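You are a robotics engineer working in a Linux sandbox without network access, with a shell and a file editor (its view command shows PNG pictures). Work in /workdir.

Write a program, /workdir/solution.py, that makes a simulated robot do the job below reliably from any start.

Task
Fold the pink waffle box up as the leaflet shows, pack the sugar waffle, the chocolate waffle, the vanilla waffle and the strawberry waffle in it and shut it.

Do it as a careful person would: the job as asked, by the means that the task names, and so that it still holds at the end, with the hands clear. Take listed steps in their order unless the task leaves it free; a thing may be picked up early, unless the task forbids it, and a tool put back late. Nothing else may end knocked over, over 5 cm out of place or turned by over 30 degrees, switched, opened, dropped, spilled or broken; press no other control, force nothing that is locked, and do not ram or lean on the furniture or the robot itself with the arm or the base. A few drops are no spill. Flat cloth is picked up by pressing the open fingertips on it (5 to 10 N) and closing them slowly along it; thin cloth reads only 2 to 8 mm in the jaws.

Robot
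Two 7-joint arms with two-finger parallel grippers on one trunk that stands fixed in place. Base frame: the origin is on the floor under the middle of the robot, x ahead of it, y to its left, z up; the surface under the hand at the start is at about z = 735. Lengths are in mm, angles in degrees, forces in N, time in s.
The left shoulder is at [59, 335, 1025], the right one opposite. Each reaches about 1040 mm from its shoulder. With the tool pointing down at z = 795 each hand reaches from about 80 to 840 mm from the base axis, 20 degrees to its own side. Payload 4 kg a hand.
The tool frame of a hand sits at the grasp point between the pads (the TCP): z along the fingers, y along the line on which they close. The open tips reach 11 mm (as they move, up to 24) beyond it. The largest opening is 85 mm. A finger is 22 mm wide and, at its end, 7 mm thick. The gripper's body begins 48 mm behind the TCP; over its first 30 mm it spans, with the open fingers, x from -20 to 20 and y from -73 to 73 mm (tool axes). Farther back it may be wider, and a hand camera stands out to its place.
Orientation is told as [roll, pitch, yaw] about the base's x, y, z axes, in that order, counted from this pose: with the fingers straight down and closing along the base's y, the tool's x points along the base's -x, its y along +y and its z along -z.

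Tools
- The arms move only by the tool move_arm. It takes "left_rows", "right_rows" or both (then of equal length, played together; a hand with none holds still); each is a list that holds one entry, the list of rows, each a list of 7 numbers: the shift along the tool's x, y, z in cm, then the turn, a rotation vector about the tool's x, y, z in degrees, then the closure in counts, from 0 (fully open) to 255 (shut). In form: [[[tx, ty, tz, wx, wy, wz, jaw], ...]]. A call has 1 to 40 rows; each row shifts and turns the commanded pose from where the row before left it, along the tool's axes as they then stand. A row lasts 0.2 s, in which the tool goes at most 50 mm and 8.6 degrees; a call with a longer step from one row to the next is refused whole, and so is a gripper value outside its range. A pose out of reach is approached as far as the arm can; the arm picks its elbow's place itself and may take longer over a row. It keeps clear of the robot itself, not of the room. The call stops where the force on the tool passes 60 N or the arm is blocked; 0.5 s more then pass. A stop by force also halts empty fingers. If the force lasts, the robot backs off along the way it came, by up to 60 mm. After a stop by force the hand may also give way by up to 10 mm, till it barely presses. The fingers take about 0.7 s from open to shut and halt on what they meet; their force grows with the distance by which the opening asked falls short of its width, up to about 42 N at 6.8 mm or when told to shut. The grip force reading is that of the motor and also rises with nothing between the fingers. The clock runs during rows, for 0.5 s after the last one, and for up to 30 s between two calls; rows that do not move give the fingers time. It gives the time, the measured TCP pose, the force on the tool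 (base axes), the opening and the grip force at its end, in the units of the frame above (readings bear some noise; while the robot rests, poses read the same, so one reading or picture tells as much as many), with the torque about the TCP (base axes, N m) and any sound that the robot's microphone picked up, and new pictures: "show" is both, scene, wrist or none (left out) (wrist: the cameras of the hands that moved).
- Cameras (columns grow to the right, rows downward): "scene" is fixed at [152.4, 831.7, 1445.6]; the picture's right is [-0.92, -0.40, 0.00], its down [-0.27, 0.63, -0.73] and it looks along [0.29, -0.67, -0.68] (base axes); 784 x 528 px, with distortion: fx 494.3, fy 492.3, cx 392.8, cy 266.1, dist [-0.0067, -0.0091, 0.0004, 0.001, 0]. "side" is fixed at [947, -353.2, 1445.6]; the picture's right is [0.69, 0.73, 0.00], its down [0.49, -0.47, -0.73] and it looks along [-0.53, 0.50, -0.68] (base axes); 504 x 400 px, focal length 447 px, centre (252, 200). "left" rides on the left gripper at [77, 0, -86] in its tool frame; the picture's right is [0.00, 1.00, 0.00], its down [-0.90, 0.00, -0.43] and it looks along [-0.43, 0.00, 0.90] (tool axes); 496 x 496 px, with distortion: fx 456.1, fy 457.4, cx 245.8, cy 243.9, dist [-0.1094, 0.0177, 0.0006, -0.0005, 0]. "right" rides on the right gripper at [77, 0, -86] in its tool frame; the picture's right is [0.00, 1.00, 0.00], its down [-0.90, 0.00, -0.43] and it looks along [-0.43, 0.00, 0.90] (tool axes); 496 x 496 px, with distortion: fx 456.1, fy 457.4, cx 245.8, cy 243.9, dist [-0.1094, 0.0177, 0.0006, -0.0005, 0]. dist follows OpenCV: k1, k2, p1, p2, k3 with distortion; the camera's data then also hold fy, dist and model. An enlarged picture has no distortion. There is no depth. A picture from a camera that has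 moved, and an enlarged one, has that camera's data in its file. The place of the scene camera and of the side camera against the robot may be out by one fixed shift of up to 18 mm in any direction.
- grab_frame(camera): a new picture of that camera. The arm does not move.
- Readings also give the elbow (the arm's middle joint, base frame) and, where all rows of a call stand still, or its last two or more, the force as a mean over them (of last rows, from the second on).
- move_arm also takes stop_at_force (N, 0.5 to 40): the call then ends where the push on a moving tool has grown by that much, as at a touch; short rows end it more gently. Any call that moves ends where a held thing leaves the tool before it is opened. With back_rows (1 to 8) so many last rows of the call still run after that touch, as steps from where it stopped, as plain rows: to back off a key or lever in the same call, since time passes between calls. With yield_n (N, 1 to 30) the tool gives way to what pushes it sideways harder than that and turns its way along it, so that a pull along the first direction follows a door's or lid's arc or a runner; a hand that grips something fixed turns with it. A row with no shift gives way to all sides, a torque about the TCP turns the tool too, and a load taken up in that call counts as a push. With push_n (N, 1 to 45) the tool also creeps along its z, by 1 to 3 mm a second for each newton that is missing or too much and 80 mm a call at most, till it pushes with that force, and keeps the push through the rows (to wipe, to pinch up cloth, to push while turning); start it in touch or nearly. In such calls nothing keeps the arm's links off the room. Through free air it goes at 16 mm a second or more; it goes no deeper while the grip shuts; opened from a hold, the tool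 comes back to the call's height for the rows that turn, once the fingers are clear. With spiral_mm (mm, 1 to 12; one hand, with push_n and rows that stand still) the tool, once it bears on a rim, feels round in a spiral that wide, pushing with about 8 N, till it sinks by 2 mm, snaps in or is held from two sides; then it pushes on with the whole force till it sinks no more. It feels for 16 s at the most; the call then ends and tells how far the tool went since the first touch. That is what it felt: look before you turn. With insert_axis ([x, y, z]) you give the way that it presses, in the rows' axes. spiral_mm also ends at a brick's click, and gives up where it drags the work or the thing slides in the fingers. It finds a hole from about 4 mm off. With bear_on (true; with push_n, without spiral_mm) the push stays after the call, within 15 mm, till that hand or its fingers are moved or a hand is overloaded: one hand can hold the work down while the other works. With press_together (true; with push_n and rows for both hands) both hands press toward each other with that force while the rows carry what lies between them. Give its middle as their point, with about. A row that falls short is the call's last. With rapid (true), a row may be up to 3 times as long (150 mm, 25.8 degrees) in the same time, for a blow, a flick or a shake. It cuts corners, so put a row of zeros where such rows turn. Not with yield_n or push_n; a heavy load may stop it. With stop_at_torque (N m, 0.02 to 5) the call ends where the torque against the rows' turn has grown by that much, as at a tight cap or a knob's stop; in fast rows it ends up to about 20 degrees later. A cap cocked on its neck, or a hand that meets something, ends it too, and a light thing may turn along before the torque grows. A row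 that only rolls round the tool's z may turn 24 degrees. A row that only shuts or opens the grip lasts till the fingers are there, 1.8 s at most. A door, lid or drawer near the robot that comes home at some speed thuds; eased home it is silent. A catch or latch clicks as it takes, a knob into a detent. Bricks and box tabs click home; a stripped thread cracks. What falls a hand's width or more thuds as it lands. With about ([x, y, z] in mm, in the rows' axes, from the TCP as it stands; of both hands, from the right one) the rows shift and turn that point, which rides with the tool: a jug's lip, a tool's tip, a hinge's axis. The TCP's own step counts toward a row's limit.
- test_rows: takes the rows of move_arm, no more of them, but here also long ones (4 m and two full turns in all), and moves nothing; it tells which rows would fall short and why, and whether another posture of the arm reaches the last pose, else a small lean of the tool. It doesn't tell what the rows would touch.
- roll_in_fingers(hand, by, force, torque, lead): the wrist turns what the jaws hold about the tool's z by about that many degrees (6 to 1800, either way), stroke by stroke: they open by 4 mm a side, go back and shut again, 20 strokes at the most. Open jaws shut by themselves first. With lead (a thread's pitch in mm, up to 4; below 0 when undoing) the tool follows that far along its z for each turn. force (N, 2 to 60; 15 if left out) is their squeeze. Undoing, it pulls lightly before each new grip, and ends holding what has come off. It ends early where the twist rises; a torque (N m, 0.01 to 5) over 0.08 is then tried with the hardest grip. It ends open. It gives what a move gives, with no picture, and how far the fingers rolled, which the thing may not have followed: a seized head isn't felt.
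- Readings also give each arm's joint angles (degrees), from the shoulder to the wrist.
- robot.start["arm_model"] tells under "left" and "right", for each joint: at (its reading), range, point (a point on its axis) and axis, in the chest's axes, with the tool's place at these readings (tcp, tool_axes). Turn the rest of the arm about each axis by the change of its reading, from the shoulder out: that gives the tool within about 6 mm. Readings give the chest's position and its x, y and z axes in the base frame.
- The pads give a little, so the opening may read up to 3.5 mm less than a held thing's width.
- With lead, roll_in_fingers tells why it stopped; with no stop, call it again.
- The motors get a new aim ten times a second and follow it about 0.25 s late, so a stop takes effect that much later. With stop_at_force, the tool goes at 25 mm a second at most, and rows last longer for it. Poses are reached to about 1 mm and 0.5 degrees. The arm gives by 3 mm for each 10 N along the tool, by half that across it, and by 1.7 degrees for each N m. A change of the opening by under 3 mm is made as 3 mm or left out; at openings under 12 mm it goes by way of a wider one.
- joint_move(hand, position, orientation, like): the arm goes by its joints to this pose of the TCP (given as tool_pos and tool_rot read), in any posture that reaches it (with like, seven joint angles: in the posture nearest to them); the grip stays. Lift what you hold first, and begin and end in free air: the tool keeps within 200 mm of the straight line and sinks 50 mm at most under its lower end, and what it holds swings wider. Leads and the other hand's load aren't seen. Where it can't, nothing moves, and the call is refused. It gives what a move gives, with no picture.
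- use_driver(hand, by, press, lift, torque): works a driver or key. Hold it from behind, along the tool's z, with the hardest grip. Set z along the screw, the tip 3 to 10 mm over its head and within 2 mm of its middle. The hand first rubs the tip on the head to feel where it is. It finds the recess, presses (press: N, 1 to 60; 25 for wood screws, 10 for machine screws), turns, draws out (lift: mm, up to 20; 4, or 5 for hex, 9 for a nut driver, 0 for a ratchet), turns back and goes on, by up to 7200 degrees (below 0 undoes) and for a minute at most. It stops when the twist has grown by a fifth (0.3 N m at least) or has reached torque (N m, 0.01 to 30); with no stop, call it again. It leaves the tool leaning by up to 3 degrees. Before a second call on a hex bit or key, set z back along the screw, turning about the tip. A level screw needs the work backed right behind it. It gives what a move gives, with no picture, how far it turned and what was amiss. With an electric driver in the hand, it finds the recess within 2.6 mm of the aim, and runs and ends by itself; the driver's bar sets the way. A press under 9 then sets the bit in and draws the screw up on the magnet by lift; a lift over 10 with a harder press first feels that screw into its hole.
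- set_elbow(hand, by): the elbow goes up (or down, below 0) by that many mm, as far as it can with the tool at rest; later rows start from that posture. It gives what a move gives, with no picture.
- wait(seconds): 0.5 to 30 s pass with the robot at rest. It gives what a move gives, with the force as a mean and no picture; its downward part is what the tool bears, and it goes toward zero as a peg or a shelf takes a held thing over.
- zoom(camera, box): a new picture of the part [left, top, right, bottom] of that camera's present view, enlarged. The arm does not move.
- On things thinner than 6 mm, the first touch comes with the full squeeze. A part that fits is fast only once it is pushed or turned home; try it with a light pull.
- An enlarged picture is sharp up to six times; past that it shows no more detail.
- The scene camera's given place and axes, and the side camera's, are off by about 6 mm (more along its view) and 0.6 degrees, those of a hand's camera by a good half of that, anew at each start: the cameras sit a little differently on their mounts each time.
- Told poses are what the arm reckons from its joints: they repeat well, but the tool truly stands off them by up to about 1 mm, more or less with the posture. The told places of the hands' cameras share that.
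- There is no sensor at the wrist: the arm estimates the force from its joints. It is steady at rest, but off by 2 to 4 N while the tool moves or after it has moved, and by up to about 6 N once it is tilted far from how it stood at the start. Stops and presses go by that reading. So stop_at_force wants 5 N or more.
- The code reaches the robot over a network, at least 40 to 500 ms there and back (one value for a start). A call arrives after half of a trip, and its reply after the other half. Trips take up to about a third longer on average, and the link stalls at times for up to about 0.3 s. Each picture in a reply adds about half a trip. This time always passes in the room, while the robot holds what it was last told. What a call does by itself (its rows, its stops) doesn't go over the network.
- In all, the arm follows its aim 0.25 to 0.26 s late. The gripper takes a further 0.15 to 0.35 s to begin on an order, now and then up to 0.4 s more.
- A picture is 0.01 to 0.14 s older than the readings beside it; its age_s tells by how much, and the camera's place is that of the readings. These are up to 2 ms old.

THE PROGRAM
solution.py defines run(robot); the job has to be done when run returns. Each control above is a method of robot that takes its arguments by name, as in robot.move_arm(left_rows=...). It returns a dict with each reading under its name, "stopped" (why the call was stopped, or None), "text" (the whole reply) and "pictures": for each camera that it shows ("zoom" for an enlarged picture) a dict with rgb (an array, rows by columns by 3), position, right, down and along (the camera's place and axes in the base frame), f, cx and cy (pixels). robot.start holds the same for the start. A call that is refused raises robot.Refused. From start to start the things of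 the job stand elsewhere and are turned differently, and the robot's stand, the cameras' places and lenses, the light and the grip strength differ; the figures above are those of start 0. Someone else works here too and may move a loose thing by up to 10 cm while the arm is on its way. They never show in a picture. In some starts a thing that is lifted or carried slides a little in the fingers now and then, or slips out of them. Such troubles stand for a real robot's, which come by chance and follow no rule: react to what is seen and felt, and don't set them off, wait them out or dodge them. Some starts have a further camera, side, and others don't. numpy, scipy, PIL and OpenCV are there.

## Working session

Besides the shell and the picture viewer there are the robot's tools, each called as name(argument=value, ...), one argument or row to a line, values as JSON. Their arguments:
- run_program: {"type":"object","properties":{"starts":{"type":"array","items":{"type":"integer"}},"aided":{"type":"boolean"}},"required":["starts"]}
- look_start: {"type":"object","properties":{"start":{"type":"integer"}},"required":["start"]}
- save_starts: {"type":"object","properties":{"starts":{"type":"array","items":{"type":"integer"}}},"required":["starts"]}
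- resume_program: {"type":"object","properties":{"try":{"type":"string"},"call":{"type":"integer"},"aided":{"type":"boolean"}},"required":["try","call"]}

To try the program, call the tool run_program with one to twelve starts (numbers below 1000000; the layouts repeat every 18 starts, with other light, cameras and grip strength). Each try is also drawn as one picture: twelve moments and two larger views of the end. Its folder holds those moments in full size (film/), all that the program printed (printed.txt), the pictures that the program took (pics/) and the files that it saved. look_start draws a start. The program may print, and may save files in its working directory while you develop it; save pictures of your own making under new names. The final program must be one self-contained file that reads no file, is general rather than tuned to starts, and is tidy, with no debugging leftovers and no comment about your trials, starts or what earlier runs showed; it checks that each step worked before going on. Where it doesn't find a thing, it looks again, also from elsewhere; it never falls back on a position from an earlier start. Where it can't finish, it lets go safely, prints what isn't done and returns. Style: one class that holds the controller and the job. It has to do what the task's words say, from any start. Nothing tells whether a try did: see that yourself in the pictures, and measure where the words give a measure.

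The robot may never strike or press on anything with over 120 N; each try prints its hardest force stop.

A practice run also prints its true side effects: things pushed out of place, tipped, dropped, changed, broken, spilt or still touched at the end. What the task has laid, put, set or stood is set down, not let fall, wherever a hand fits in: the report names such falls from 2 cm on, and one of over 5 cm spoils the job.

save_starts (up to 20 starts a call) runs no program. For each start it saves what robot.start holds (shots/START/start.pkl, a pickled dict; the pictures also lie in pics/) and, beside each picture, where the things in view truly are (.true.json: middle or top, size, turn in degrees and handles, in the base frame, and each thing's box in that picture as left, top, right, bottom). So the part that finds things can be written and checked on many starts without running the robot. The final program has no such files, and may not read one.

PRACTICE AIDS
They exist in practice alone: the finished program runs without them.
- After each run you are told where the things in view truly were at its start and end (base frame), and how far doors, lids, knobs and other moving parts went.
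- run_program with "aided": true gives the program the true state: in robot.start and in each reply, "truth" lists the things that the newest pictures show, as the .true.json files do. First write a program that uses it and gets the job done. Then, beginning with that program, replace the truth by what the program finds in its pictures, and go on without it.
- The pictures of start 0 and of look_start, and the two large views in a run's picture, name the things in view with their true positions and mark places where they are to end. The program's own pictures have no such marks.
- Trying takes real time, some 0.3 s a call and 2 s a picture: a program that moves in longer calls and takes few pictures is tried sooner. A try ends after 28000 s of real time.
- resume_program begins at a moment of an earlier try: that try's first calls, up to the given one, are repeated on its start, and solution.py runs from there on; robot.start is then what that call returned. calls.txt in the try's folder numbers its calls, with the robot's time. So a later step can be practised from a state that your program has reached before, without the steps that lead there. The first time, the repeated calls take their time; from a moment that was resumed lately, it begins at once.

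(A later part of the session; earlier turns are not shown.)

```bash
cd /workdir && cat src/c_see.py
```

```text
    # ---------------------------------------------------------------- finding things

    def seen(self, view, points):
        """Points of the base frame in the axes of a view's camera."""
        return in_camera(view, self.mounts[view["camera"]], points)

    def agreement(self, views, colour, poses, inside, outside=None):
        """For each pose of a thing: how well its points show in its colour, and those around it as table."""
        score = np.zeros(len(poses))
        for view in views:
            own, wood = view[colour].astype(np.float32), view["wood"].astype(np.float32)
            for points, image in ((inside, own - 2 * wood), (outside, 0.5 * wood - own)):
                for first in range(0, len(poses) * (points is not None), 5000):
                    pixels = to_pixels(view, self.seen(view, placed(poses[first:first + 5000], points)))
                    score[first:first + 5000] += sample(image, pixels).mean(1)
        return score

    def search(self, views, colour, around, reach, swing, inside, outside=None, step=12.0):
        """The pose of a thing that agrees best with the views, and how well it does."""
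        best = np.asarray(around, float)
        for _ in range(3):
            poses = best + grid(steps(reach, step), steps(reach, step), steps(swing, step / 3))
            score = self.agreement(views, colour, poses, inside, outside)
            best = poses[np.argmax(score - 1e-5 * np.linalg.norm(poses - best, axis=1))]
            reach, swing, step = 1.5 * step, step / 2, step / 3
        return best, score.max()

    def patch(self, views, colour, size, height=0.0):
        """The middle of the square of this size, on the table in reach, that shows most of a colour."""
        xs, ys = np.arange(150.0, 900.0, 10.0), np.arange(-600.0, 800.0, 10.0)
        points = grid(xs, ys, [TABLE + height])
        votes = sum(sample(view[colour] - 1.0 * view["wood"], to_pixels(view, self.seen(view, points))) for view in views)
        votes = cv2.blur(np.maximum(votes, -0.2).reshape(len(xs), len(ys)), (int(size / 10),) * 2)
        return np.array([*points[np.argmax(votes), :2], 0.0])

    def box_points(self, **changes):
        """Points all over the box as it is folded now, or with some angles changed, in the box frame."""
        panels, points, _ = edge_points(24.0)
        middles = np.array([[*outline.mean(0), 0.0] for *_, outline in PANELS.values()])
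        return folded({**self.angles, **changes}, panels, points + 0.05 * (middles[panels] - points))

    def box_mask(self, view):
        """The pixels of a view that the box should cover."""
        faces = [np.c_[outline, np.full(len(outline), side * CARD / 2)] @ axes.T + origin
                 for axes, origin, (*_, outline) in zip(*panel_frames(self.angles), PANELS.values()) for side in (-1, 1)]
        return silhouette(view, [self.seen(view, placed(self.box, face)) for face in faces])

    def outline_matches(self, view, reach):
        """Pairs the box's outline, as it should show, with the nearest edges between pink and table.

        Gives the points' panels, their places in them, the outline's normals and the edges' pixels.
        """
        panels, points, directions = edge_points(5.0)

        def shown(which, local):
            return self.seen(view, placed(self.box, folded(self.angles, which, local)))

        mask = self.box_mask(view)
        middle = shown(panels, points)
        pixels = to_pixels(view, middle)
        normals = (to_pixels(view, shown(panels, points + directions)) - pixels)[:, ::-1] * (1, -1)
        normals /= np.linalg.norm(normals, axis=1, keepdims=True) + 1e-9
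        normals *= np.sign(sample(mask, pixels - 4 * normals) - sample(mask, pixels + 4 * normals))[:, None]
        face = np.sign(np.sum((to_pixels(view, shown(panels, points + UP)) - pixels) * normals, 1))
        points = points + face[:, None] * CARD / 2 * UP
        pixels = to_pixels(view, shown(panels, points))
        keep = (middle[:, 2] > 40) & (sample(mask, pixels + 2 * normals) < 0.2) & (sample(mask, pixels - 4 * normals) > 0.8)
        keep &= sample(mask, pixels + 7 * normals) < 0.2

        scale = view["lens"][0, 0] / np.maximum(middle[:, 2], 40.0)
        fringe = (FRINGE * scale + 0.3)[:, None] * normals
        offsets = steps(min(45.0, np.max(scale[keep], initial=1.0) * reach + 2.0), 1.0)
        line = (pixels + fringe)[:, None] + offsets[:, None] * normals[:, None]
        level = sample(view["yellowness"], line) - 0.33
        inward = (2.5 + 1.5 * scale)[:, None, None] * normals[:, None]
        edge = (level < 0) & (np.roll(level, -1, 1) >= 0) & (np.abs(offsets) < scale[:, None] * reach + 1.0)
        edge &= (sample(view["pink"], line - inward) > 0.9) & (sample(view["wood"], line + 3 * normals[:, None]) > 0.9)
        edge[:, -1] = False
        rows = np.flatnonzero(keep & edge.any(1))
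        nearest = np.argmin(np.where(edge, np.abs(offsets + 0.5), np.inf), 1)[rows]
        offset = offsets[nearest] + level[rows, nearest] / (level[rows, nearest] - level[rows, nearest + 1])
        return panels[rows], points[rows], normals[rows], pixels[rows] + offset[:, None] * normals[rows]

    def fit_box(self, views, creases=(), cameras=(), reaches=(12.0, 6.0, 3.0)):
        """Fits the box's pose, the angles of some creases and the mounts of some cameras to its outline.

        Gives the length of outline that agrees.
        """
        def state():
            return np.r_[self.box, [self.angles[name] for name in creases], *[self.mounts[name] for name in cameras]]

        def adopt(values):
            self.box = values[:3].copy()
            self.angles.update(zip(creases, values[3:]))
            self.mounts.update(zip(cameras, values[3 + len(creases):].reshape(-1, 6).copy()))

        def misses(values):
            adopt(values)
            result = []
            for view, (panels, points, normals, pixels) in zip(views, matches):
                shown = self.seen(view, placed(self.box, folded(self.angles, panels, points)))
                scale = view["lens"][0, 0] / shown[:, 2]
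                result.append(np.sum((to_pixels(view, shown) - pixels) * normals, 1) / np.hypot(0.8, 0.7 * scale))
            return np.concatenate(result)

        expected = np.r_[state()[:3 + len(creases)], np.zeros(6 * len(cameras))]
        doubt = np.r_[3.0, 3.0, 1.0, [4.0] * len(creases), *[MOUNT_DOUBT[name in (LEFT, RIGHT)] for name in cameras]]
        for reach in reaches:
            matches = [self.outline_matches(view, reach) for view in views]
            softness = max(1.0, reach / 4)
            fit = least_squares(lambda values: np.r_[soften(misses(values), softness), (values - expected) / doubt],
                                state(), method="lm", diff_step=1e-5, x_scale=doubt, ftol=1e-4)
            agreeing = np.abs(misses(fit.x)) < 1.5
        return 5.0 * agreeing.sum()

    def true_cameras(self, views):
        """Fits the cameras' mounts to the box's outline: first on the hands, then the fixed ones, which may be far off."""
        near = list(filter(on_hand, views))
        self.box, _ = self.search(near, "pink", self.box, 60.0, 8.0, self.box_points())
        self.fit_box(near, cameras=(LEFT, RIGHT), reaches=(25.0, 12.0))
        for camera in self.mounts.keys() - {LEFT, RIGHT}:
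            own = [view for view in views if view["camera"] == camera]
            shown, _ = self.search(own, "pink", self.box, 72.0, 0.0, self.box_points())
            self.mounts[camera][:3] += own[0]["axes"][:, :2] @ (self.box - shown)[:2]
        self.fit_box(views, cameras=list(self.mounts), reaches=(12.0, 12.0, 6.0, 3.0))

    def take(self, *cameras):
        """New views from these cameras, or from all."""
        return [make_view(name, self.robot.grab_frame(camera=name)["pictures"][name]) for name in cameras or self.mounts]

    def track(self, views, colour, pose, inside, outside=None):
        """A thing's pose, which is changed only where another one agrees clearly better with the views."""
        best, score = self.search(views, colour, pose, 120.0, 30.0, inside, outside, step=15.0)
        return best if score > self.agreement(views, colour, pose[None], inside, outside)[0] + 0.25 else pose

    def on_table_colour(self, view):
        """The share of the box's points that a view shows as table, of those that it shows as table or box."""
        pixels = to_pixels(view, self.seen(view, placed(self.box, self.box_points())))
        wood, pink = sample(view["wood"], pixels).sum(), sample(view["pink"], pixels).sum()
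        return wood / (wood + pink + 30.0)

    def scan_crease(self, views, crease):
        """Sets a crease to the angle with which the box covers most pink and least table."""
        expected, scores = self.angles[crease], {}
        for angle in np.r_[expected, np.arange(0.0, 125.0, 8.0)]:
            self.angles[crease] = angle
            scores[angle] = -2.0 * abs(angle - expected)
            for view in views:
                mask = self.box_mask(view).astype(bool)
                area = (np.linalg.norm(view["position"] - self.at(0, 0, 0)) / view["lens"][0, 0]) ** 2
                scores[angle] += min(area, 1.5) * (int(view["pink"][mask].sum()) - int(view["wood"][mask].sum()))
        self.angles[crease] = max(scores, key=scores.get)

    def locate_box(self, views, creases=()):
        """Updates the box's pose and the angles of these creases; tells whether the views bear them out.

        A lid that is nearly shut has no outline of its own, so its angle is told only by what it covers.
        """
        for crease in creases:
            self.scan_crease(views, crease)
        before = self.box
        self.box = self.track(views, "pink", self.box, self.box_points())
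        if self.box is not before:
            self.fit_box(views, reaches=(25.0, 12.0))
            for crease in creases:
                self.scan_crease(views, crease)
        raised = [crease for crease in PANELS if crease in (*creases, "floor") and crease != "lid" and self.angles[crease] > 0.0]
        outline = self.fit_box(views, raised)
        return outline > 400.0 and max(map(self.on_table_colour, views)) < 0.3

    def locate_tray(self, views):
        """Finds the tray, where a hand's camera shows something blue with waffles on it, or follows it if it has been moved."""
        ring = np.vstack([grid(np.linspace(-0.9, 0.9, 10), [-1, 1], [1]), grid([-1, 1], np.linspace(-0.9, 0.9, 10), [1])])
        points = np.vstack([ring * (TRAY - (4, 4, 2)), ring * (TRAY - (12, 12, 7))]), ring * (TRAY + (10, 10, -12))
        if self.tray is not None:
            self.tray = self.track(views, "blue", self.tray, *points)
            return
        for view in filter(on_hand, views):
            middle = view["position"] + view["axes"][2] * (TABLE - view["position"][2]) / view["axes"][2, 2]
            waffles = [pose for pose, *_ in self.find_waffles(view, middle, reach=300.0)]
            if len(waffles) > 1:
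                pose, score = self.search(views, "blue", np.mean(waffles, 0), 110.0, 90.0, *points)
                if score > 0.6 and sum(on_tray(pose, waffle) for waffle in waffles) > 1:
                    self.tray = pose
                    return

    def locate_leaflet(self, views):
        """Finds the leaflet, or follows it if it has been moved."""
        across = np.linspace(-1, 1, 13) * (LEAFLET_HALF_WIDTH - 4)
        face = grid(across, [3.0, 8.0, 50.0, 110.0])
        points = np.c_[LEAFLET_SLOPE * face[:, 1], face], grid([-5.0, -20.0], across, [0.0])
        if self.leaflet is None:
            middle = self.patch(filter(on_hand, views), "white", 200.0)
            pose, score = self.search(views, "white", middle - (100.0, 0.0, 0.0), 200.0, 45.0, *points, step=18.0)
            self.leaflet = pose if score > 0.6 else None
        else:
            self.leaflet = self.track(views, "white", self.leaflet, *points)

    def locate_neighbours(self, views):
        self.locate_tray(views)
        self.locate_leaflet(views)

    def find_waffles(self, view, middle, top=24.0, reach=220.0):
        """The waffles around a point whose tops lie about this high over the table: pose, top and flavour, clearest first.

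        They are known by their five by three dark pockets, and told apart by the colour of the ridges.
        One whose pockets show clearly too large or too small lies higher or lower than that.
        """
        offsets = steps(reach, 1.0)
        pixels = to_pixels(view, self.seen(view, placed((*middle[:2], 0.0), grid(offsets, offsets, [top]))))
        red = sample(view["rgb"][..., 0], pixels).reshape(len(offsets), -1)
        light = np.log(red + 8.0)
        depth = cv2.GaussianBlur(light, (0, 0), 5.0) - cv2.GaussianBlur(light, (0, 0), 1.3)
        contrast = np.sqrt(cv2.GaussianBlur(depth ** 2, (0, 0), 4.0) + 0.07 ** 2)
        depth = cv2.GaussianBlur(np.tanh(2.0 * depth / contrast), (0, 0), 1.0)
        pockets = grid(steps(2, 1.0), steps(1, 1.0), [0.0]) * (*POCKET_PITCH, 0.0)
        ridges = np.vstack([grid(np.arange(-2.5, 3), steps(1, 1.0), [0.0]), grid(steps(2, 1.0), np.arange(-1.5, 2), [0.0])])
        ridges *= (*POCKET_PITCH, 0.0)

        def score(poses, size=1.0):
            values = [sample(depth, placed(poses, size * points)[..., 1::-1] + reach).mean(1) for points in (pockets, ridges)]
            return values[0] - values[1]

        smooth = cv2.GaussianBlur(depth, (0, 0), 2.5)
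        spots = np.argwhere((smooth == cv2.dilate(smooth, np.ones((7, 7)))) & (smooth > 0.3)) - reach
        poses = np.array([(*spot, yaw) for spot in spots for yaw in np.arange(0.0, 180.0, 4.0)]).reshape(-1, 3)
        waffles = []
        for pose in poses[np.argsort(-score(poses))[:200]]:
            for step in (1.0, 0.3):
                near = pose + step * grid(*[steps(3, 1.0)] * 3)
                pose = near[np.argmax(score(near))]
            waffles.append(max((score(pose[None], size)[0], size, *pose) for size in 1.0 + steps(0.13, 0.02)))
        found = []
        for value, size, x, y, yaw in sorted(waffles, reverse=True):
            shown = np.array([middle[0] + x, middle[1] + y, yaw])
            point = np.array([*shown[:2], TABLE + top])
            if abs(size - 1.0) > 0.05:
                point = view["position"] + (point - view["position"]) / size
            pose, height = np.array([*point[:2], yaw]), point[2] - TABLE
            overlaps = any(np.all(np.abs(within(other, placed(pose, pockets))) < WAFFLE, 1).any() for other, *_ in found)
            if value > 1.15 and not overlaps:
                found.append((pose, height, self.flavour(view, placed(shown, size * ridges + top * UP))))
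        return found

    def flavour(self, view, ridges):
        pixels = to_pixels(view, self.seen(view, ridges))
        light, redness, yellowness = (sample(view[name], pixels) for name in ("light", "redness", "yellowness"))
        look = np.array([np.median(light) / np.percentile(light, 85), np.median(redness), np.median(yellowness)])
        return min(FLAVOURS, key=lambda flavour: np.linalg.norm(look - FLAVOURS[flavour]))
```

```bash
cd /workdir && cat src/g_job.py src/z_run.py src/dev.py build.py rep.py rep_all.py col2.py
```

```text
    # ---------------------------------------------------------------- room

    def clearance(self, points):
        """For each set of points: the least distance to the leaflet's face and to the tray with its waffles."""
        leaflet, tray = within(self.leaflet, points), np.abs(within(self.tray, points))
        gaps = np.maximum(LEAFLET_SLOPE * leaflet[..., 2] - leaflet[..., 0], np.abs(leaflet[..., 1]) - LEAFLET_HALF_WIDTH - 25.0)
        return np.minimum(gaps, np.max(tray - TRAY - (6.0, 6.0, 18.0), -1)).min(-1)

    def margin(self, step, poses):
        """For each pose of the box: the room that the box and the hands have to spare in this step."""
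        margin = self.clearance(placed(poses, self.box_points(floor=0.0)))
        for hand, x, y, z, yaw, lean, opening in STATIONS[step]:
            axes = attitude(yaw, 0.0, lean)
            tcp = np.array([x, y, z]) - tip_reach(opening) * axes[:, 2]
            reach = np.linalg.norm(placed(poses, [tcp - WRIST_TO_TCP * axes[:, 2]])[:, 0] - self.shoulder[hand], axis=1)
            room = self.clearance(placed(poses, tcp + hand_corners(opening) @ axes.T))
            lever = np.linalg.norm((placed(poses, [[x, y, z]])[:, 0] - self.shoulder[hand])[:, :2], axis=1) * (z == CARD)
            margin = np.min([margin, room, reach - SHORTEST_REACH, LONGEST_REACH - reach, PRESSING_REACH - lever], 0)
        return margin

    def best_place(self, step):
        """A pose for the box that suits this step and as many of the next ones as may be, and has a free way to it."""
        stage, ideal = next(stage for stage in STAGES if step in stage[0])
        poses = np.add(ideal, grid(steps(60.0, 4.0), steps(160.0, 8.0), steps(12.0, 3.0)))
        margins = np.minimum.accumulate([self.margin(name, poses) for name in stage[stage.index(step):]])
        served = np.sum(margins > 3.0, 0)
        worth = 100.0 * served + np.minimum(margins[np.maximum(served - 1, 0), np.arange(len(poses))], 20.0)
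        worth -= np.abs(poses - ideal) @ (0.1, 0.05, 0.7)
        points = self.box_points()
        least = min(self.clearance(placed(self.box, points)), 5.0) - 2.0
        for pose in poses[np.argsort(-worth)[:500]]:
            if self.clearance(placed(np.linspace(self.box, pose, 8), points)).min() > least:
                return pose
        raise RuntimeError(f"there is no room for the step '{step}'")

    def make_room(self, step):
        """Slides the box to a better place if this step can't be done well where it lies."""
        handle = next((handle for panel, (least, *handle) in HANDLES.items() if self.angles[panel] > least), None)
        ideal = next(ideal for stage, ideal in STAGES if step in stage)
        for _ in range(2 if handle else 0):
            margin = self.margin(step, self.box[None])[0]
            askew = abs(self.box[2]) > 15.0 or self.box[0] < ideal[0] - 40.0
            if margin > 10.0 and not askew:
                return
            goal = self.best_place(step)
            no_better = margin > self.margin(step, goal[None])[0] - 6.0
            if no_better and (not askew or np.all(np.abs(goal - self.box) < (12.0, 25.0, 4.0))):
                return
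            if handle[0] == LEFT:
                self.travel(RIGHT, np.array([goal[0] - 20.0, min(goal[1], self.box[1]) - 200.0, TABLE + 190.0]), attitude(-90, 0, -35))
            self.drag(handle, goal)
            self.check()

    # ---------------------------------------------------------------- the job

    def let_go(self):
        """Frees both hands from whatever they do; a waffle that is still held is set down first."""
        if self.carrying:
            self.carrying = False
            self.shift(RIGHT, (TABLE + LOWEST_HEIGHT + tip_reach(50.0) - self.aim[RIGHT][0][2]) * UP, step=5.0, stop_at_force=7.0)
        for hand in (LEFT, RIGHT):
            if hand in self.relief:
                self.lift_off(hand)
            self.aim[hand] = self.pose(hand)
            self.move(hand, [(*self.aim[hand], min(FULL_OPENING, self.reading[hand + "_width"] + 12.0))])
            self.shift(hand, max(0.0, TABLE + 110.0 - self.aim[hand][0][2]) * UP)

    def stand_back(self):
        """Takes the hands off the box, to where their cameras look down on its body and on its lid."""
        for hand in list(self.relief):
            self.lift_off(hand)
        ways = [(LEFT, self.at(0, 230, 250), self.axes(90, 0, 25)), (RIGHT, self.at(0, -120, 235), self.axes(-90, 0, -35))]
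        for hand, *pose in ways[::-1] if within(self.box, self.aim[RIGHT][0])[1] > 50.0 else ways:
            self.travel(hand, *pose, FULL_OPENING)

    def recover(self, trouble):
        """Gets both arms free and into their usual postures after a step has gone wrong."""
        print(f"Trying again: {trouble}.")
        self.let_go()
        self.stand_back()
        for hand in (LEFT, RIGHT):
            self.swing_to(hand, *self.aim[hand])

    def check(self, expected=()):
        """Looks at the box; tells whether these creases stand within their ranges (least, usual, most)."""
        expected = dict(expected)
        self.angles.update({crease: usual for crease, (_, usual, _) in expected.items()})
        for _ in range(3):
            before = self.box
            self.stand_back()
            views = self.take()
            if self.locate_box(views, list(expected)) and np.linalg.norm(self.box - before) < 60.0:
                self.locate_neighbours(views)
                return all(least <= self.angles[crease] <= most for crease, (least, _, most) in expected.items())
        raise RuntimeError("the box is not to be made out")

    def look_round(self, aside):
        """Views of the blank from all sides, and of the tray and the leaflet beside it."""
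        y = min(self.box[1] - 380.0, self.aim[LEFT][0][1] - 260.0) - aside
        self.swing_to(RIGHT, np.array([340.0, y, TABLE + 360.0]), attitude(-10.0))
        self.swing_to(LEFT, self.at(0, 90, 320), attitude(15.0))
        views = self.take(LEFT, RIGHT)
        for x, y, yaw in ((40, 200, 180), (0, 120, 265)):
            self.travel(LEFT, self.at(x, y, 320), attitude(yaw))
            views += self.take(LEFT)
        self.stand_back()
        views += self.take()
        self.travel(RIGHT, self.at(0, -100, 260), attitude(-170.0, 0.0, -20.0))
        return views + self.take(RIGHT)

    def survey(self):
        """Finds the blank, with its lid toward the left, the tray and the leaflet, and trues the cameras on the blank."""
        views = [make_view(*item) for item in self.robot.start["pictures"].items()]
        for aside in (0.0, 80.0, 160.0):
            self.box, _ = self.search(views, "pink", self.patch(views, "pink", 300.0), 170.0, 72.0, self.box_points(), step=18.0)
            self.fit_box(views, reaches=(25.0, 12.0))
            try:
                views += self.look_round(aside)
                self.true_cameras(views)
                self.locate_neighbours(views)
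                if max(map(self.on_table_colour, views)) < 0.06 and self.tray is not None and self.leaflet is not None:
                    return
            except RuntimeError as trouble:
                print(f"Looking again: {trouble}.")
            self.mounts = {camera: np.zeros(6) for camera in self.mounts}
            self.tray = self.leaflet = None
            views = self.take()
        raise RuntimeError("the blank, the tray and the leaflet were not all found")

    def fold(self, step, action, expected):
        """Does a step till the box shows its result."""
        for _ in range(4):
            try:
                self.make_room(step)
                action()
                if self.check(expected):
                    return
            except RuntimeError as trouble:
                self.recover(trouble)
                self.check(expected)
        raise RuntimeError(f"the step '{step}' did not succeed")

    def plan(self):
        """The steps of the job: their names, what does them, and the angles at which they leave their creases."""
        square, ear, wing, rolled = (74.0, 83.0, 110.0), (55.0, 88.0, 130.0), (80.0, 90.0, 110.0), (30.0, 90.0, 150.0)
        resting = {"floor": (-10.0, 38.0, 70.0), "back wall": (-10.0, 0.0, 70.0)}
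        walls = [("far wall", lambda: self.make_wall(1), {"far wall": square}),
                 ("near wall", lambda: self.make_wall(-1), {"near wall": square})]
        if self.margin("far wall", self.box[None]) < min(0.0, self.margin("near wall", self.box[None])):
            walls.reverse()
        return walls + [
            ("back ears", lambda: self.make_ears(1), {"far back ear": ear, "near back ear": ear}),
            ("front ears", lambda: self.make_ears(-1), {"far front ear": ear, "near front ear": ear}),
            ("front wall", self.make_front, {"front wall": (82.0, 90.0, 98.0), "rim": rolled, "inner wall": rolled}),
            ("back wall", self.make_back, ON_LID),
            ("far wing", lambda: self.make_wing(1), {**resting, "far wing": wing}),
            ("near wing", lambda: self.make_wing(-1), {**resting, "near wing": wing}),
            ("flap", self.make_flap, {**resting, "flap": (45.0, 60.0, 100.0)}),
            ("setting upright", self.set_upright, ON_FLOOR),
            ("packing", self.pack, {}),
            ("lid", self.shut_lid, {"back wall": (80.0, 88.0, 100.0), "lid": (84.0, 93.0, 130.0)}),
        ]

    def work(self):
        """Does the job; where it can't be finished, lets go and tells what is left to do."""
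        undone = ["whole job"]
        try:
            self.survey()
            plan = self.plan()
            for index, step in enumerate(plan):
                undone = [name for name, *_ in plan[index:]]
                self.fold(*step)
            print("The box is folded, packed and shut.")
        except (RuntimeError, self.robot.Refused) as trouble:
            print(f"Giving up: {trouble}. Not done: {', '.join(undone)}.")
            self.let_go()


def run(robot):
    WaffleBoxJob(robot).work()

# ======================================================================== development only
import json, pickle, base64, time, traceback, builtins
np.set_printoptions(precision=1, suppress=True, linewidth=220)
PIV = {'right side': (106.3, 0), 'left side': (-106.3, 0), 'back wall': (0, 85.5), 'front wall': (0, -85.5)}
TRUE = {'far wall': 'right side', 'near wall': 'left side', 'far front ear': 'right front ear', 'far back ear': 'right back ear', 'near front ear': 'left front ear',
        'near back ear': 'left back ear', 'rim': 'wall top', 'far wing': 'right lid wing', 'near wing': 'left lid wing', 'flap': 'lid flap'}
def log(*a):
    with open('log.txt', 'a') as f: builtins.print(*a, file=f)
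def print(*a):
    builtins.print(*a); log('PRINT', *a)
def segd(a, b, c, d):
    t = np.linspace(0, 1, 25)[:, None]; return np.linalg.norm((a + t * (b - a))[:, None] - (c + t * (d - c))[None], axis=2).min()
class Spy:
    def __init__(s, robot):
        s.r = robot; s.start = dict(robot.start); s.Refused = robot.Refused; s.job = None; s.n = 0; s.truth = {}; s.note(robot.start)
    def note(s, r):
        for x in r.get('truth') or []: s.truth[x['name'].replace('pink waffle box ', '')] = dict(x, n=s.n)
    def __getattr__(s, name):
        f = getattr(s.r, name)
        def call(**k):
            r = f(**k); s.n += 1; j = s.job; s.note(r)
            open('texts.txt', 'a').write(f'### {s.n} {name}\n' + r['text'] + '\n')
            if name in ('move_arm', 'joint_move', 'set_elbow'):
                ch = []
                for h in (LEFT, RIGHT):
                    tcp, ax, pts, _ = j.kinematics(h, np.array(r[h + '_joint angles'])); ch.append([pts[1], pts[3], pts[5], tcp - 100 * ax[:, 2]])
                gap = min(segd(*ch[0][a:a + 2], *ch[1][b:b + 2]) for a in range(3) for b in range(3))
                for h in (LEFT, RIGHT):
                    if h + '_rows' in k or k.get('hand') == h:
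                        Rb = turn(UP, j.box[2]); p = np.array(r[h + '_tool_pos'])
                        R = Rotation.from_euler('xyz', r[h + '_tool_rot'], degrees=True).as_matrix() @ TOOL_DOWN
                        tip = Rb.T @ (p + tip_reach(min(85, r[h + '_width'])) * R[:, 2] - j.at(0, 0, 0))
                        log(f"#{s.n} {r['clock']:.0f}s {h[0]} tip", tip, 'lag', Rb.T @ (j.aim[h][0] - p), 'att', np.round(attitude_of(Rb.T @ R)).astype(int), 'F', Rb.T @ r[h + '_wrist_force'], f"w{r[h + '_width']} g{r[h + '_gripper_force']}", 'q', np.round(r[h + '_joint angles']).astype(int), f'gap{gap:.0f}', ('STOP ' + r['stopped'][:90] if 'as much as' not in r['stopped'] else 'touch') if r['stopped'] else '')
            if name not in ('grab_frame', 'zoom'):
                for l in r['text'].split('\n'):
                    if l.split(':')[0] not in r and ('allow a turn' not in l or 'out of reach' in l) and 'as much as' not in l or 'out of reach' in l: log('     >', l[:300])
            if r.get('heard'): log('     HEARD', r['heard'])
            return r
        return call
class Dev(WaffleBoxJob):
    def joints(self, hand):
        return np.array(self.reading[hand + "_joint angles"], float)

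    def kinematics(self, hand, joints):
        """The TCP, the tool axes, and each joint's point and axis at these joint angles."""
        arm = self.arms[hand]
        axes = np.array(self.reading["chest axes"], float).T
        shift = np.array(self.reading["chest position"], float)
        points, directions = [], []
        steps = Rotation.from_rotvec(np.radians(joints - arm["at"])[:, None] * np.array(arm["axis"])).as_matrix()
        for point, axis, step in zip(arm["point"], arm["axis"], steps):
            points.append(axes @ point + shift)
            directions.append(axes @ axis)
            axes = axes @ step
            shift = points[-1] - axes @ point
        return axes @ arm["tcp"] + shift, axes @ np.array(arm["tool_axes"]).T, np.array(points), np.array(directions)

    def true_box(s):
        T = s.robot.truth; b = T.get('pink waffle box')
        if not b: return None
        A = [(0, 0)]; P = [b['centre'][:2]]
        for k, v in PIV.items():
            if k in T and T[k]['n'] > b['n'] - 4: A.append(v); P.append(T[k]['pivot'][:2])
        A = np.array(A, float); P = np.array(P, float)
        if b['centre'][2] > TABLE + 8 and 'back wall' in T: A = np.array([PIV['back wall']]); P = np.array([T['back wall']['pivot'][:2]])
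        f = lambda x: np.r_[(A @ turn(UP, x[2])[:2, :2].T + x[:2] - P).ravel(), x[2] - b['yaw']]
        return least_squares(f, [*b['centre'][:2], b['yaw']]).x
    def true_angles(s):
        T = s.robot.truth
        A = {k: T[TRUE.get(k, k)]['now'] for k in PANELS if TRUE.get(k, k) in T and T[TRUE.get(k, k)]['n'] > s.robot.n - 5}
        if 'pink waffle box' in T:
            A['floor'] = round(float(np.degrees(np.arcsin(np.clip((T['pink waffle box']['centre'][2] - TABLE - 1) / HALF_Y, -1, 1)))), 1)
            if 'back wall' in A: A['back wall'] = round(A['back wall'] - A['floor'], 1)
        return A
    def take(s, *cams):
        views = super().take(*cams); s.shots += 1
        pickle.dump(dict(views=[dict(camera=v['camera'], lens=v['lens'], position=v['position'], axes=v['axes'], png=cv2.imencode('.png', v['rgb'])[1]) for v in views], truth=s.robot.truth, true_box=s.true_box(), true_angles=s.true_angles(), box=s.box, angles=dict(s.angles), mounts=dict(s.mounts), n=s.robot.n, step=s.now), open(f'shot_{s.robot.n:04d}.pkl', 'wb'))
        return views
    def fit_box(s, *a, **k):
        s.agree = super().fit_box(*a, **k); return s.agree
    def locate_box(s, views, creases=()):
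        t0 = time.process_time(); ok = super().locate_box(views, creases); t = s.true_box(); A = s.true_angles(); sh = lambda k: ''.join(w[0] for w in k.split()) + (k[-3] if ' w' in k else '') if ' ' in k else k
        log(f'== #{s.robot.n} {s.now} ok={ok} box', s.box, 'err', None if t is None else s.box - t, f'len {s.agree:.0f} wood', np.array([100 * s.on_table_colour(v) for v in views]).astype(int), ' '.join(f'{sh(k)}={s.angles[k]:.0f}/{A.get(k, "?")}' for k in PANELS if k in creases or abs(s.angles[k] - A.get(k, s.angles[k])) > 5), f'cpu{time.process_time() - t0:.1f}')
        return ok
    def locate_neighbours(s, views):
        old = s.tray, s.leaflet; super().locate_neighbours(views); T = s.robot.truth
        for k, a, b in (('waffle tray', old[0], s.tray), ('waffle box leaflet', old[1], s.leaflet)):
            t = T.get(k); t = t and (t['centre'][:2], t['yaw'])
            if a is not b or t != s.last.get(k): log('   ', k, b, 'true', t)
            s.last[k] = t
    def find_waffles(s, view, *a, **k):
        found = super().find_waffles(view, *a, **k); T = s.robot.truth
        log('   waffles', *[f"{fl[:4]} {p} top {h:.0f} " + (f"err {np.r_[p[:2] - T[fl + ' waffle']['centre'][:2], wrap(p[2] - T[fl + ' waffle']['yaw'], 180), h + 725 - T[fl + ' waffle']['centre'][2]]}" if fl + ' waffle' in T else '') for p, h, fl in found])
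        return found
    def drag(s, wall, goal):
        log('DRAG', wall, s.box, '->', goal); super().drag(wall, goal)
    def peek(s):
        for c in ('scene', 'side'):
            if c in s.mounts: s.robot.grab_frame(camera=c)
        t = s.true_box(); A = s.true_angles()
        if t is not None: log('     PEEK', np.r_[within(s.box, np.r_[t[:2], TABLE])[:2], t[2] - s.box[2]], {k: A[k] for k in s.watch if k in A}, 'rimz', s.robot.truth['wall top']['centre'][2] - TABLE, 'lid', within(s.box, np.array(s.robot.truth['lid']['centre'])), 'crease', within(s.box, np.array(s.robot.truth['back wall']['pivot'])))
    def move(s, *a, **k):
        ok = super().move(*a, **k)
        if s.inlid: s.peek()
        return ok
    peeks = (); inlid = False; watch = ('back wall', 'lid', 'flap', 'far wing', 'near wing')
    def shut_lid(s):
        s.inlid = s.now in s.peeks; super().shut_lid(); s.inlid = False
    def make_back(s):
        s.inlid = s.now in s.peeks; super().make_back(); s.inlid = False
    def make_room(s, step):
        super().make_room(step); log('STEP', step, 'box', s.box, 'margin', s.margin(step, s.box[None]))
    def mark(s, name):
        st = {k: v for k, v in s.__dict__.items() if k not in ('robot', 'reading')}
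        pickle.dump(dict(state=st, n=s.robot.n, reading={k: v for k, v in s.reading.items() if k not in ('pictures', 'truth', 'scene', 'side', 'left', 'right')}), open(f'mark_{name.replace(" ", "_")}.pkl', 'wb'))
        log(f'@@ MARK {name} call {s.robot.n} clock {s.reading["clock"]}')
def run(robot):
    key = min(STATE, key=lambda c: abs(c - robot.start['clock'])) if STATE else None
    saved = pickle.loads(base64.b64decode(STATE[key][0])) if STATE else None
    spy = Spy(robot)
    if saved: spy.start = {'pictures': {}, 'arm_model': saved['state']['arms'], **saved['reading'], **spy.start}; spy.n = STATE[key][1]
    j = Dev(spy); j.arms = spy.start['arm_model']; spy.job = j; j.done = []; j.shots = 0; j.now = 'survey'; j.last = {}
    if saved: j.__dict__.update(saved['state']); j.case = STATE[key][2]; j.aim = {h: j.pose(h) for h in (LEFT, RIGHT)} if spy.n != saved['n'] else j.aim
    try:
        script(j)
    except RuntimeError as e:
        print('TROUBLE', e)
    except Exception:
        print(traceback.format_exc())
def whole(j, until=None):
    if not j.done:
        j.survey(); j.done.append('survey'); j.locate_box(j.take()); log('MOUNTS', {k: np.round(v, 2).tolist() for k, v in j.mounts.items()}); j.mark('survey')
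    for step in j.plan():
        if step[0] not in j.done:
            j.now = step[0]; j.fold(*step); j.done.append(step[0]); j.mark(step[0])
            if step[0] == until: return
    print('ALL DONE, clicks', j.clicks)
import sys, glob, base64, pickle
# usage: build.py script.py [run_dir:mark[:call] ...]   |   build.py final
parts = sorted(glob.glob('src/[a-z]_*.py'))
if sys.argv[1] == 'final':
    txt = ''.join(open(p).read() for p in parts)
else:
    txt = ''.join(open(p).read() for p in parts if not p.endswith('z_run.py'))
    state = {}
    for arg in sys.argv[2:]:
        run, mark, *call = arg.split(':'); raw = open(f'runs/{run}/mark_{mark}.pkl', 'rb').read()
        n = int(call[0]) if call else pickle.loads(raw)['n']
        clock = next(float(l.split()[1]) for l in open(f'runs/{run}/calls.txt') if l.split()[0] == str(n))
        state[clock] = base64.b64encode(raw).decode(), n, arg; print(run, 'resume at call', n, clock)
    txt += open('src/dev.py').read() + f'\nSTATE = {state!r}\n' + open(sys.argv[1]).read()
open('solution.py', 'w').write(txt); compile(txt, 'solution.py', 'exec')
import json,glob,pickle,numpy as np,cv2,sys,os
import solution as S
np.set_printoptions(precision=2,suppress=True,linewidth=200)
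def pics(run):
    out=[]
    for f in sorted(glob.glob(f'runs/{run}/pics/*.json')):
        n,cam=os.path.basename(f)[:-5].split('_'); out.append((int(n),cam,f))
    return out
def load(f):
    d=json.load(open(f)); d['rgb']=cv2.imread(f[:-4]+'png')[...,::-1]; return d
class Fake:
    class Refused(Exception): pass
    def __init__(s,run):
        s.p=pics(run); s.start=dict(pickle.load(open('shots/3017/start.pkl','rb')))
        s.start['pictures']={c:load(f) for c in ('scene','right','left','side') for n,cc,f in s.p if n==0 and cc==c}; s.p=[x for x in s.p if x[0]]; s.i=0
    def grab_frame(s,camera):
        n,c,f=s.p[s.i]; s.i+=1; assert c==camera,(n,c,camera); return {'pictures':{c:load(f)}}
class J(S.WaffleBoxJob):
    def travel(s,h,g,a,*r,**k): s.aim[h]=(g,a)
    swing_to=travel
    talk=True
    def search(s,views,colour,around,*a,**k):
        r=super().search(views,colour,around,*a,**k)
        if colour!='pink' and s.talk: print('  search',colour,len(views),around,'->',r[0],round(r[1],2))
        return r
if __name__=='__main__':
    j=J(Fake(sys.argv[1])); j.survey(); print(j.box,j.tray,j.leaflet,j.robot.p[j.robot.i][0]); print(j.mounts)
from rep import *
import re,time,io,contextlib
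from multiprocessing import Pool
def one(run):
    cv2.setNumThreads(1)
    try:
        j=J(Fake(run)); sc={}
        def search(views,colour,*a,**k):
            r=S.WaffleBoxJob.search(j,views,colour,*a,**k); sc[colour]=round(r[1],1); return r
        j.search=search; W=[]; fw=j.find_waffles
        def f(*a,**k):
            r=fw(*a,**k); W.append(len(r)); return r
        j.find_waffles=f; t=time.process_time()
        j.survey(); n=int(run.split('start')[1])
        return n%18, f"{n%18:2d} {run} tray {np.round(j.tray[:2]).astype(int)} {j.tray[2]%180:.0f} {sc['blue']} leaf {np.round(j.leaflet).astype(int)} {sc['white']} pics {j.robot.i} W{W} {time.process_time()-t:.0f}s"
    except Exception as e: return 99, f'{run} {e!r}'
if __name__=='__main__':
    runs=[os.path.basename(r) for p in sys.argv[1:] for r in sorted(glob.glob(f'runs/{p}_start*'))]
    for _,l in sorted(Pool(os.cpu_count()).map(one,runs)): print(l)
import json,glob,pickle,numpy as np,cv2,os,sys
import solution_v6 as S
rows=[]; noside=[]
for d in sorted(glob.glob('shots/*'),key=lambda p:int(p.split('/')[1])):
    n=int(d.split('/')[1]); st=pickle.load(open(d+'/start.pkl','rb'))
    if 'side' not in st['pictures']: noside.append(n)
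    T={}
    for f in glob.glob(d+'/pics/*.true.json'):
        t=json.load(open(f)); t=t if isinstance(t,list) else t.get('things',t)
        for x in t: T[x['name']]=x
    b=T.get('pink waffle box')
    if not b: continue
    class R: start=st
    j=S.WaffleBoxJob(R); j.box=np.array([*b['centre'][:2],b['yaw']])
    for c,p in st['pictures'].items():
        v=S.make_view(c,p); m=j.box_mask(v); k=9 if c in('scene','side') else 15
        inn=cv2.erode(m,np.ones((2*k+1,)*2))>0; ring=(cv2.dilate(m,np.ones((6*k+1,)*2))>0)&~(cv2.dilate(m,np.ones((2*k+1,)*2))>0)
        col=(v['redness']>0.15)&(v['rgb'][...,0]>50)
        if c in('left','right'): ring=~(cv2.dilate(m,np.ones((2*k+1,)*2))>0)
        P=inn&col; W=ring&col
        med=lambda M,k: float(np.median(v[k][M])) if M.sum()>600 else np.nan
        rows.append((n,c,med(P,'redness'),med(P,'yellowness'),med(P,'light'),med(W,'redness'),med(W,'yellowness'),med(W,'light')))
pickle.dump(rows,open('/tmp/rows.pkl','wb')); print('no side',noside)
names='pinkR pinkY pinkL woodR woodY woodL'.split()
for c in('scene','side','left','right'):
    for i,nm in enumerate(names):
        r=sorted((x[2+i],x[0]) for x in rows if x[1]==c and not np.isnan(x[2+i]))
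        print(c,nm,len(r),' '.join(f'{v:.2f}@{n}' for v,n in r[:3]),'|',f'{r[len(r)//2][0]:.2f}','|',' '.join(f'{v:.2f}@{n}' for v,n in r[-3:]))
```

```bash
cd /workdir && python3 build.py final && python3 - <<'E'
import cv2,numpy as np,glob
rows=[]
for n in (4034,4096,4015):
    ims=[cv2.imread(glob.glob(f'shots/{n}/pics/*_{c}.png')[0]) for c in ('scene','side','left','right')]
    rows.append(np.hstack([cv2.resize(i,(int(i.shape[1]*300/i.shape[0]),300)) for i in ims]))
cv2.imwrite('/tmp/b.png',np.vstack(rows))
E
ls shots | wc -l; cat src/b_arm.py | head -60
```

```text
139
class WaffleBoxJob:
    """The controller of the two arms and the job that they do."""

    def __init__(self, robot):
        self.robot = robot
        self.reading = robot.start
        chest = np.array(robot.start["chest axes"], float).T
        self.shoulder = {hand: robot.start["chest position"] + chest @ robot.start["arm_model"][hand]["point"][1] for hand in (LEFT, RIGHT)}
        self.aim = {hand: self.pose(hand) for hand in (LEFT, RIGHT)}
        self.opening = {hand: FULL_OPENING for hand in (LEFT, RIGHT)}
        self.relief = {}
        self.clicks = 0
        self.carrying = False
        self.mounts = {camera: np.zeros(6) for camera in robot.start["pictures"]}
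        self.angles = dict.fromkeys(PANELS, 0.0)
        self.box, self.tray, self.leaflet = np.zeros(3), None, None

    # ---------------------------------------------------------------- arms

    def pose(self, hand):
        """The measured TCP and tool axes."""
        angles = Rotation.from_euler("xyz", self.reading[hand + "_tool_rot"], degrees=True)
        return np.array(self.reading[hand + "_tool_pos"], float), angles.as_matrix() @ TOOL_DOWN

    def force(self, hand):
        return np.array(self.reading[hand + "_wrist_force"], float)

    def is_empty(self, hand):
        """Whether the fingers squeeze nothing, in two readings running."""
        if self.reading[hand + "_gripper_force"] < EMPTY_GRIP:
            self.rest(0.5)
        return self.reading[hand + "_gripper_force"] < EMPTY_GRIP

    def move(self, hand, way, step=45.0, **options):
        """Goes straight through the waypoints (TCP, axes[, opening]); a repeated one waits for a row.

        Tells whether the hand got to the end. Card that slides off the fingers stops a call, but not the move;
        nor does a waffle that only slides in them.
        """
        place, axes = self.aim[hand]
        poses, rows = [], []
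        for goal, goal_axes, *opening in way:
            self.opening[hand] = opening[0] if opening else self.opening[hand]
            jaw = int(round(255 * (1 - self.opening[hand] / FULL_OPENING)))
            rotation = Rotation.from_matrix(axes.T @ goal_axes).as_rotvec(degrees=True)
            count = int(max(1, np.ceil(np.linalg.norm(goal - place) / step), np.ceil(np.linalg.norm(rotation) / 8.0)))
            shift, rotation = (goal - place) / count, rotation / count
            for _ in range(count):
                rows.append([*map(float, axes.T @ shift / 10), *map(float, rotation), jaw])
                place, axes = place + shift, axes @ turn(rotation, 1.0)
                poses.append((place, axes, self.opening[hand]))
        self.aim[hand] = place, axes
        for first in range(0, len(rows), 40):
            reply = self.reading = self.robot.move_arm(**{hand + "_rows": [rows[first:first + 40]]}, **options)
            self.clicks += str(reply.get("heard")).count("click")
            if self.carrying and self.is_empty(hand):
                self.carrying = False
                raise RuntimeError("a waffle has slipped out of the fingers")
            if reply["stopped"] or "out of reach" in reply["text"]:
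                self.aim[hand] = self.pose(hand)
```

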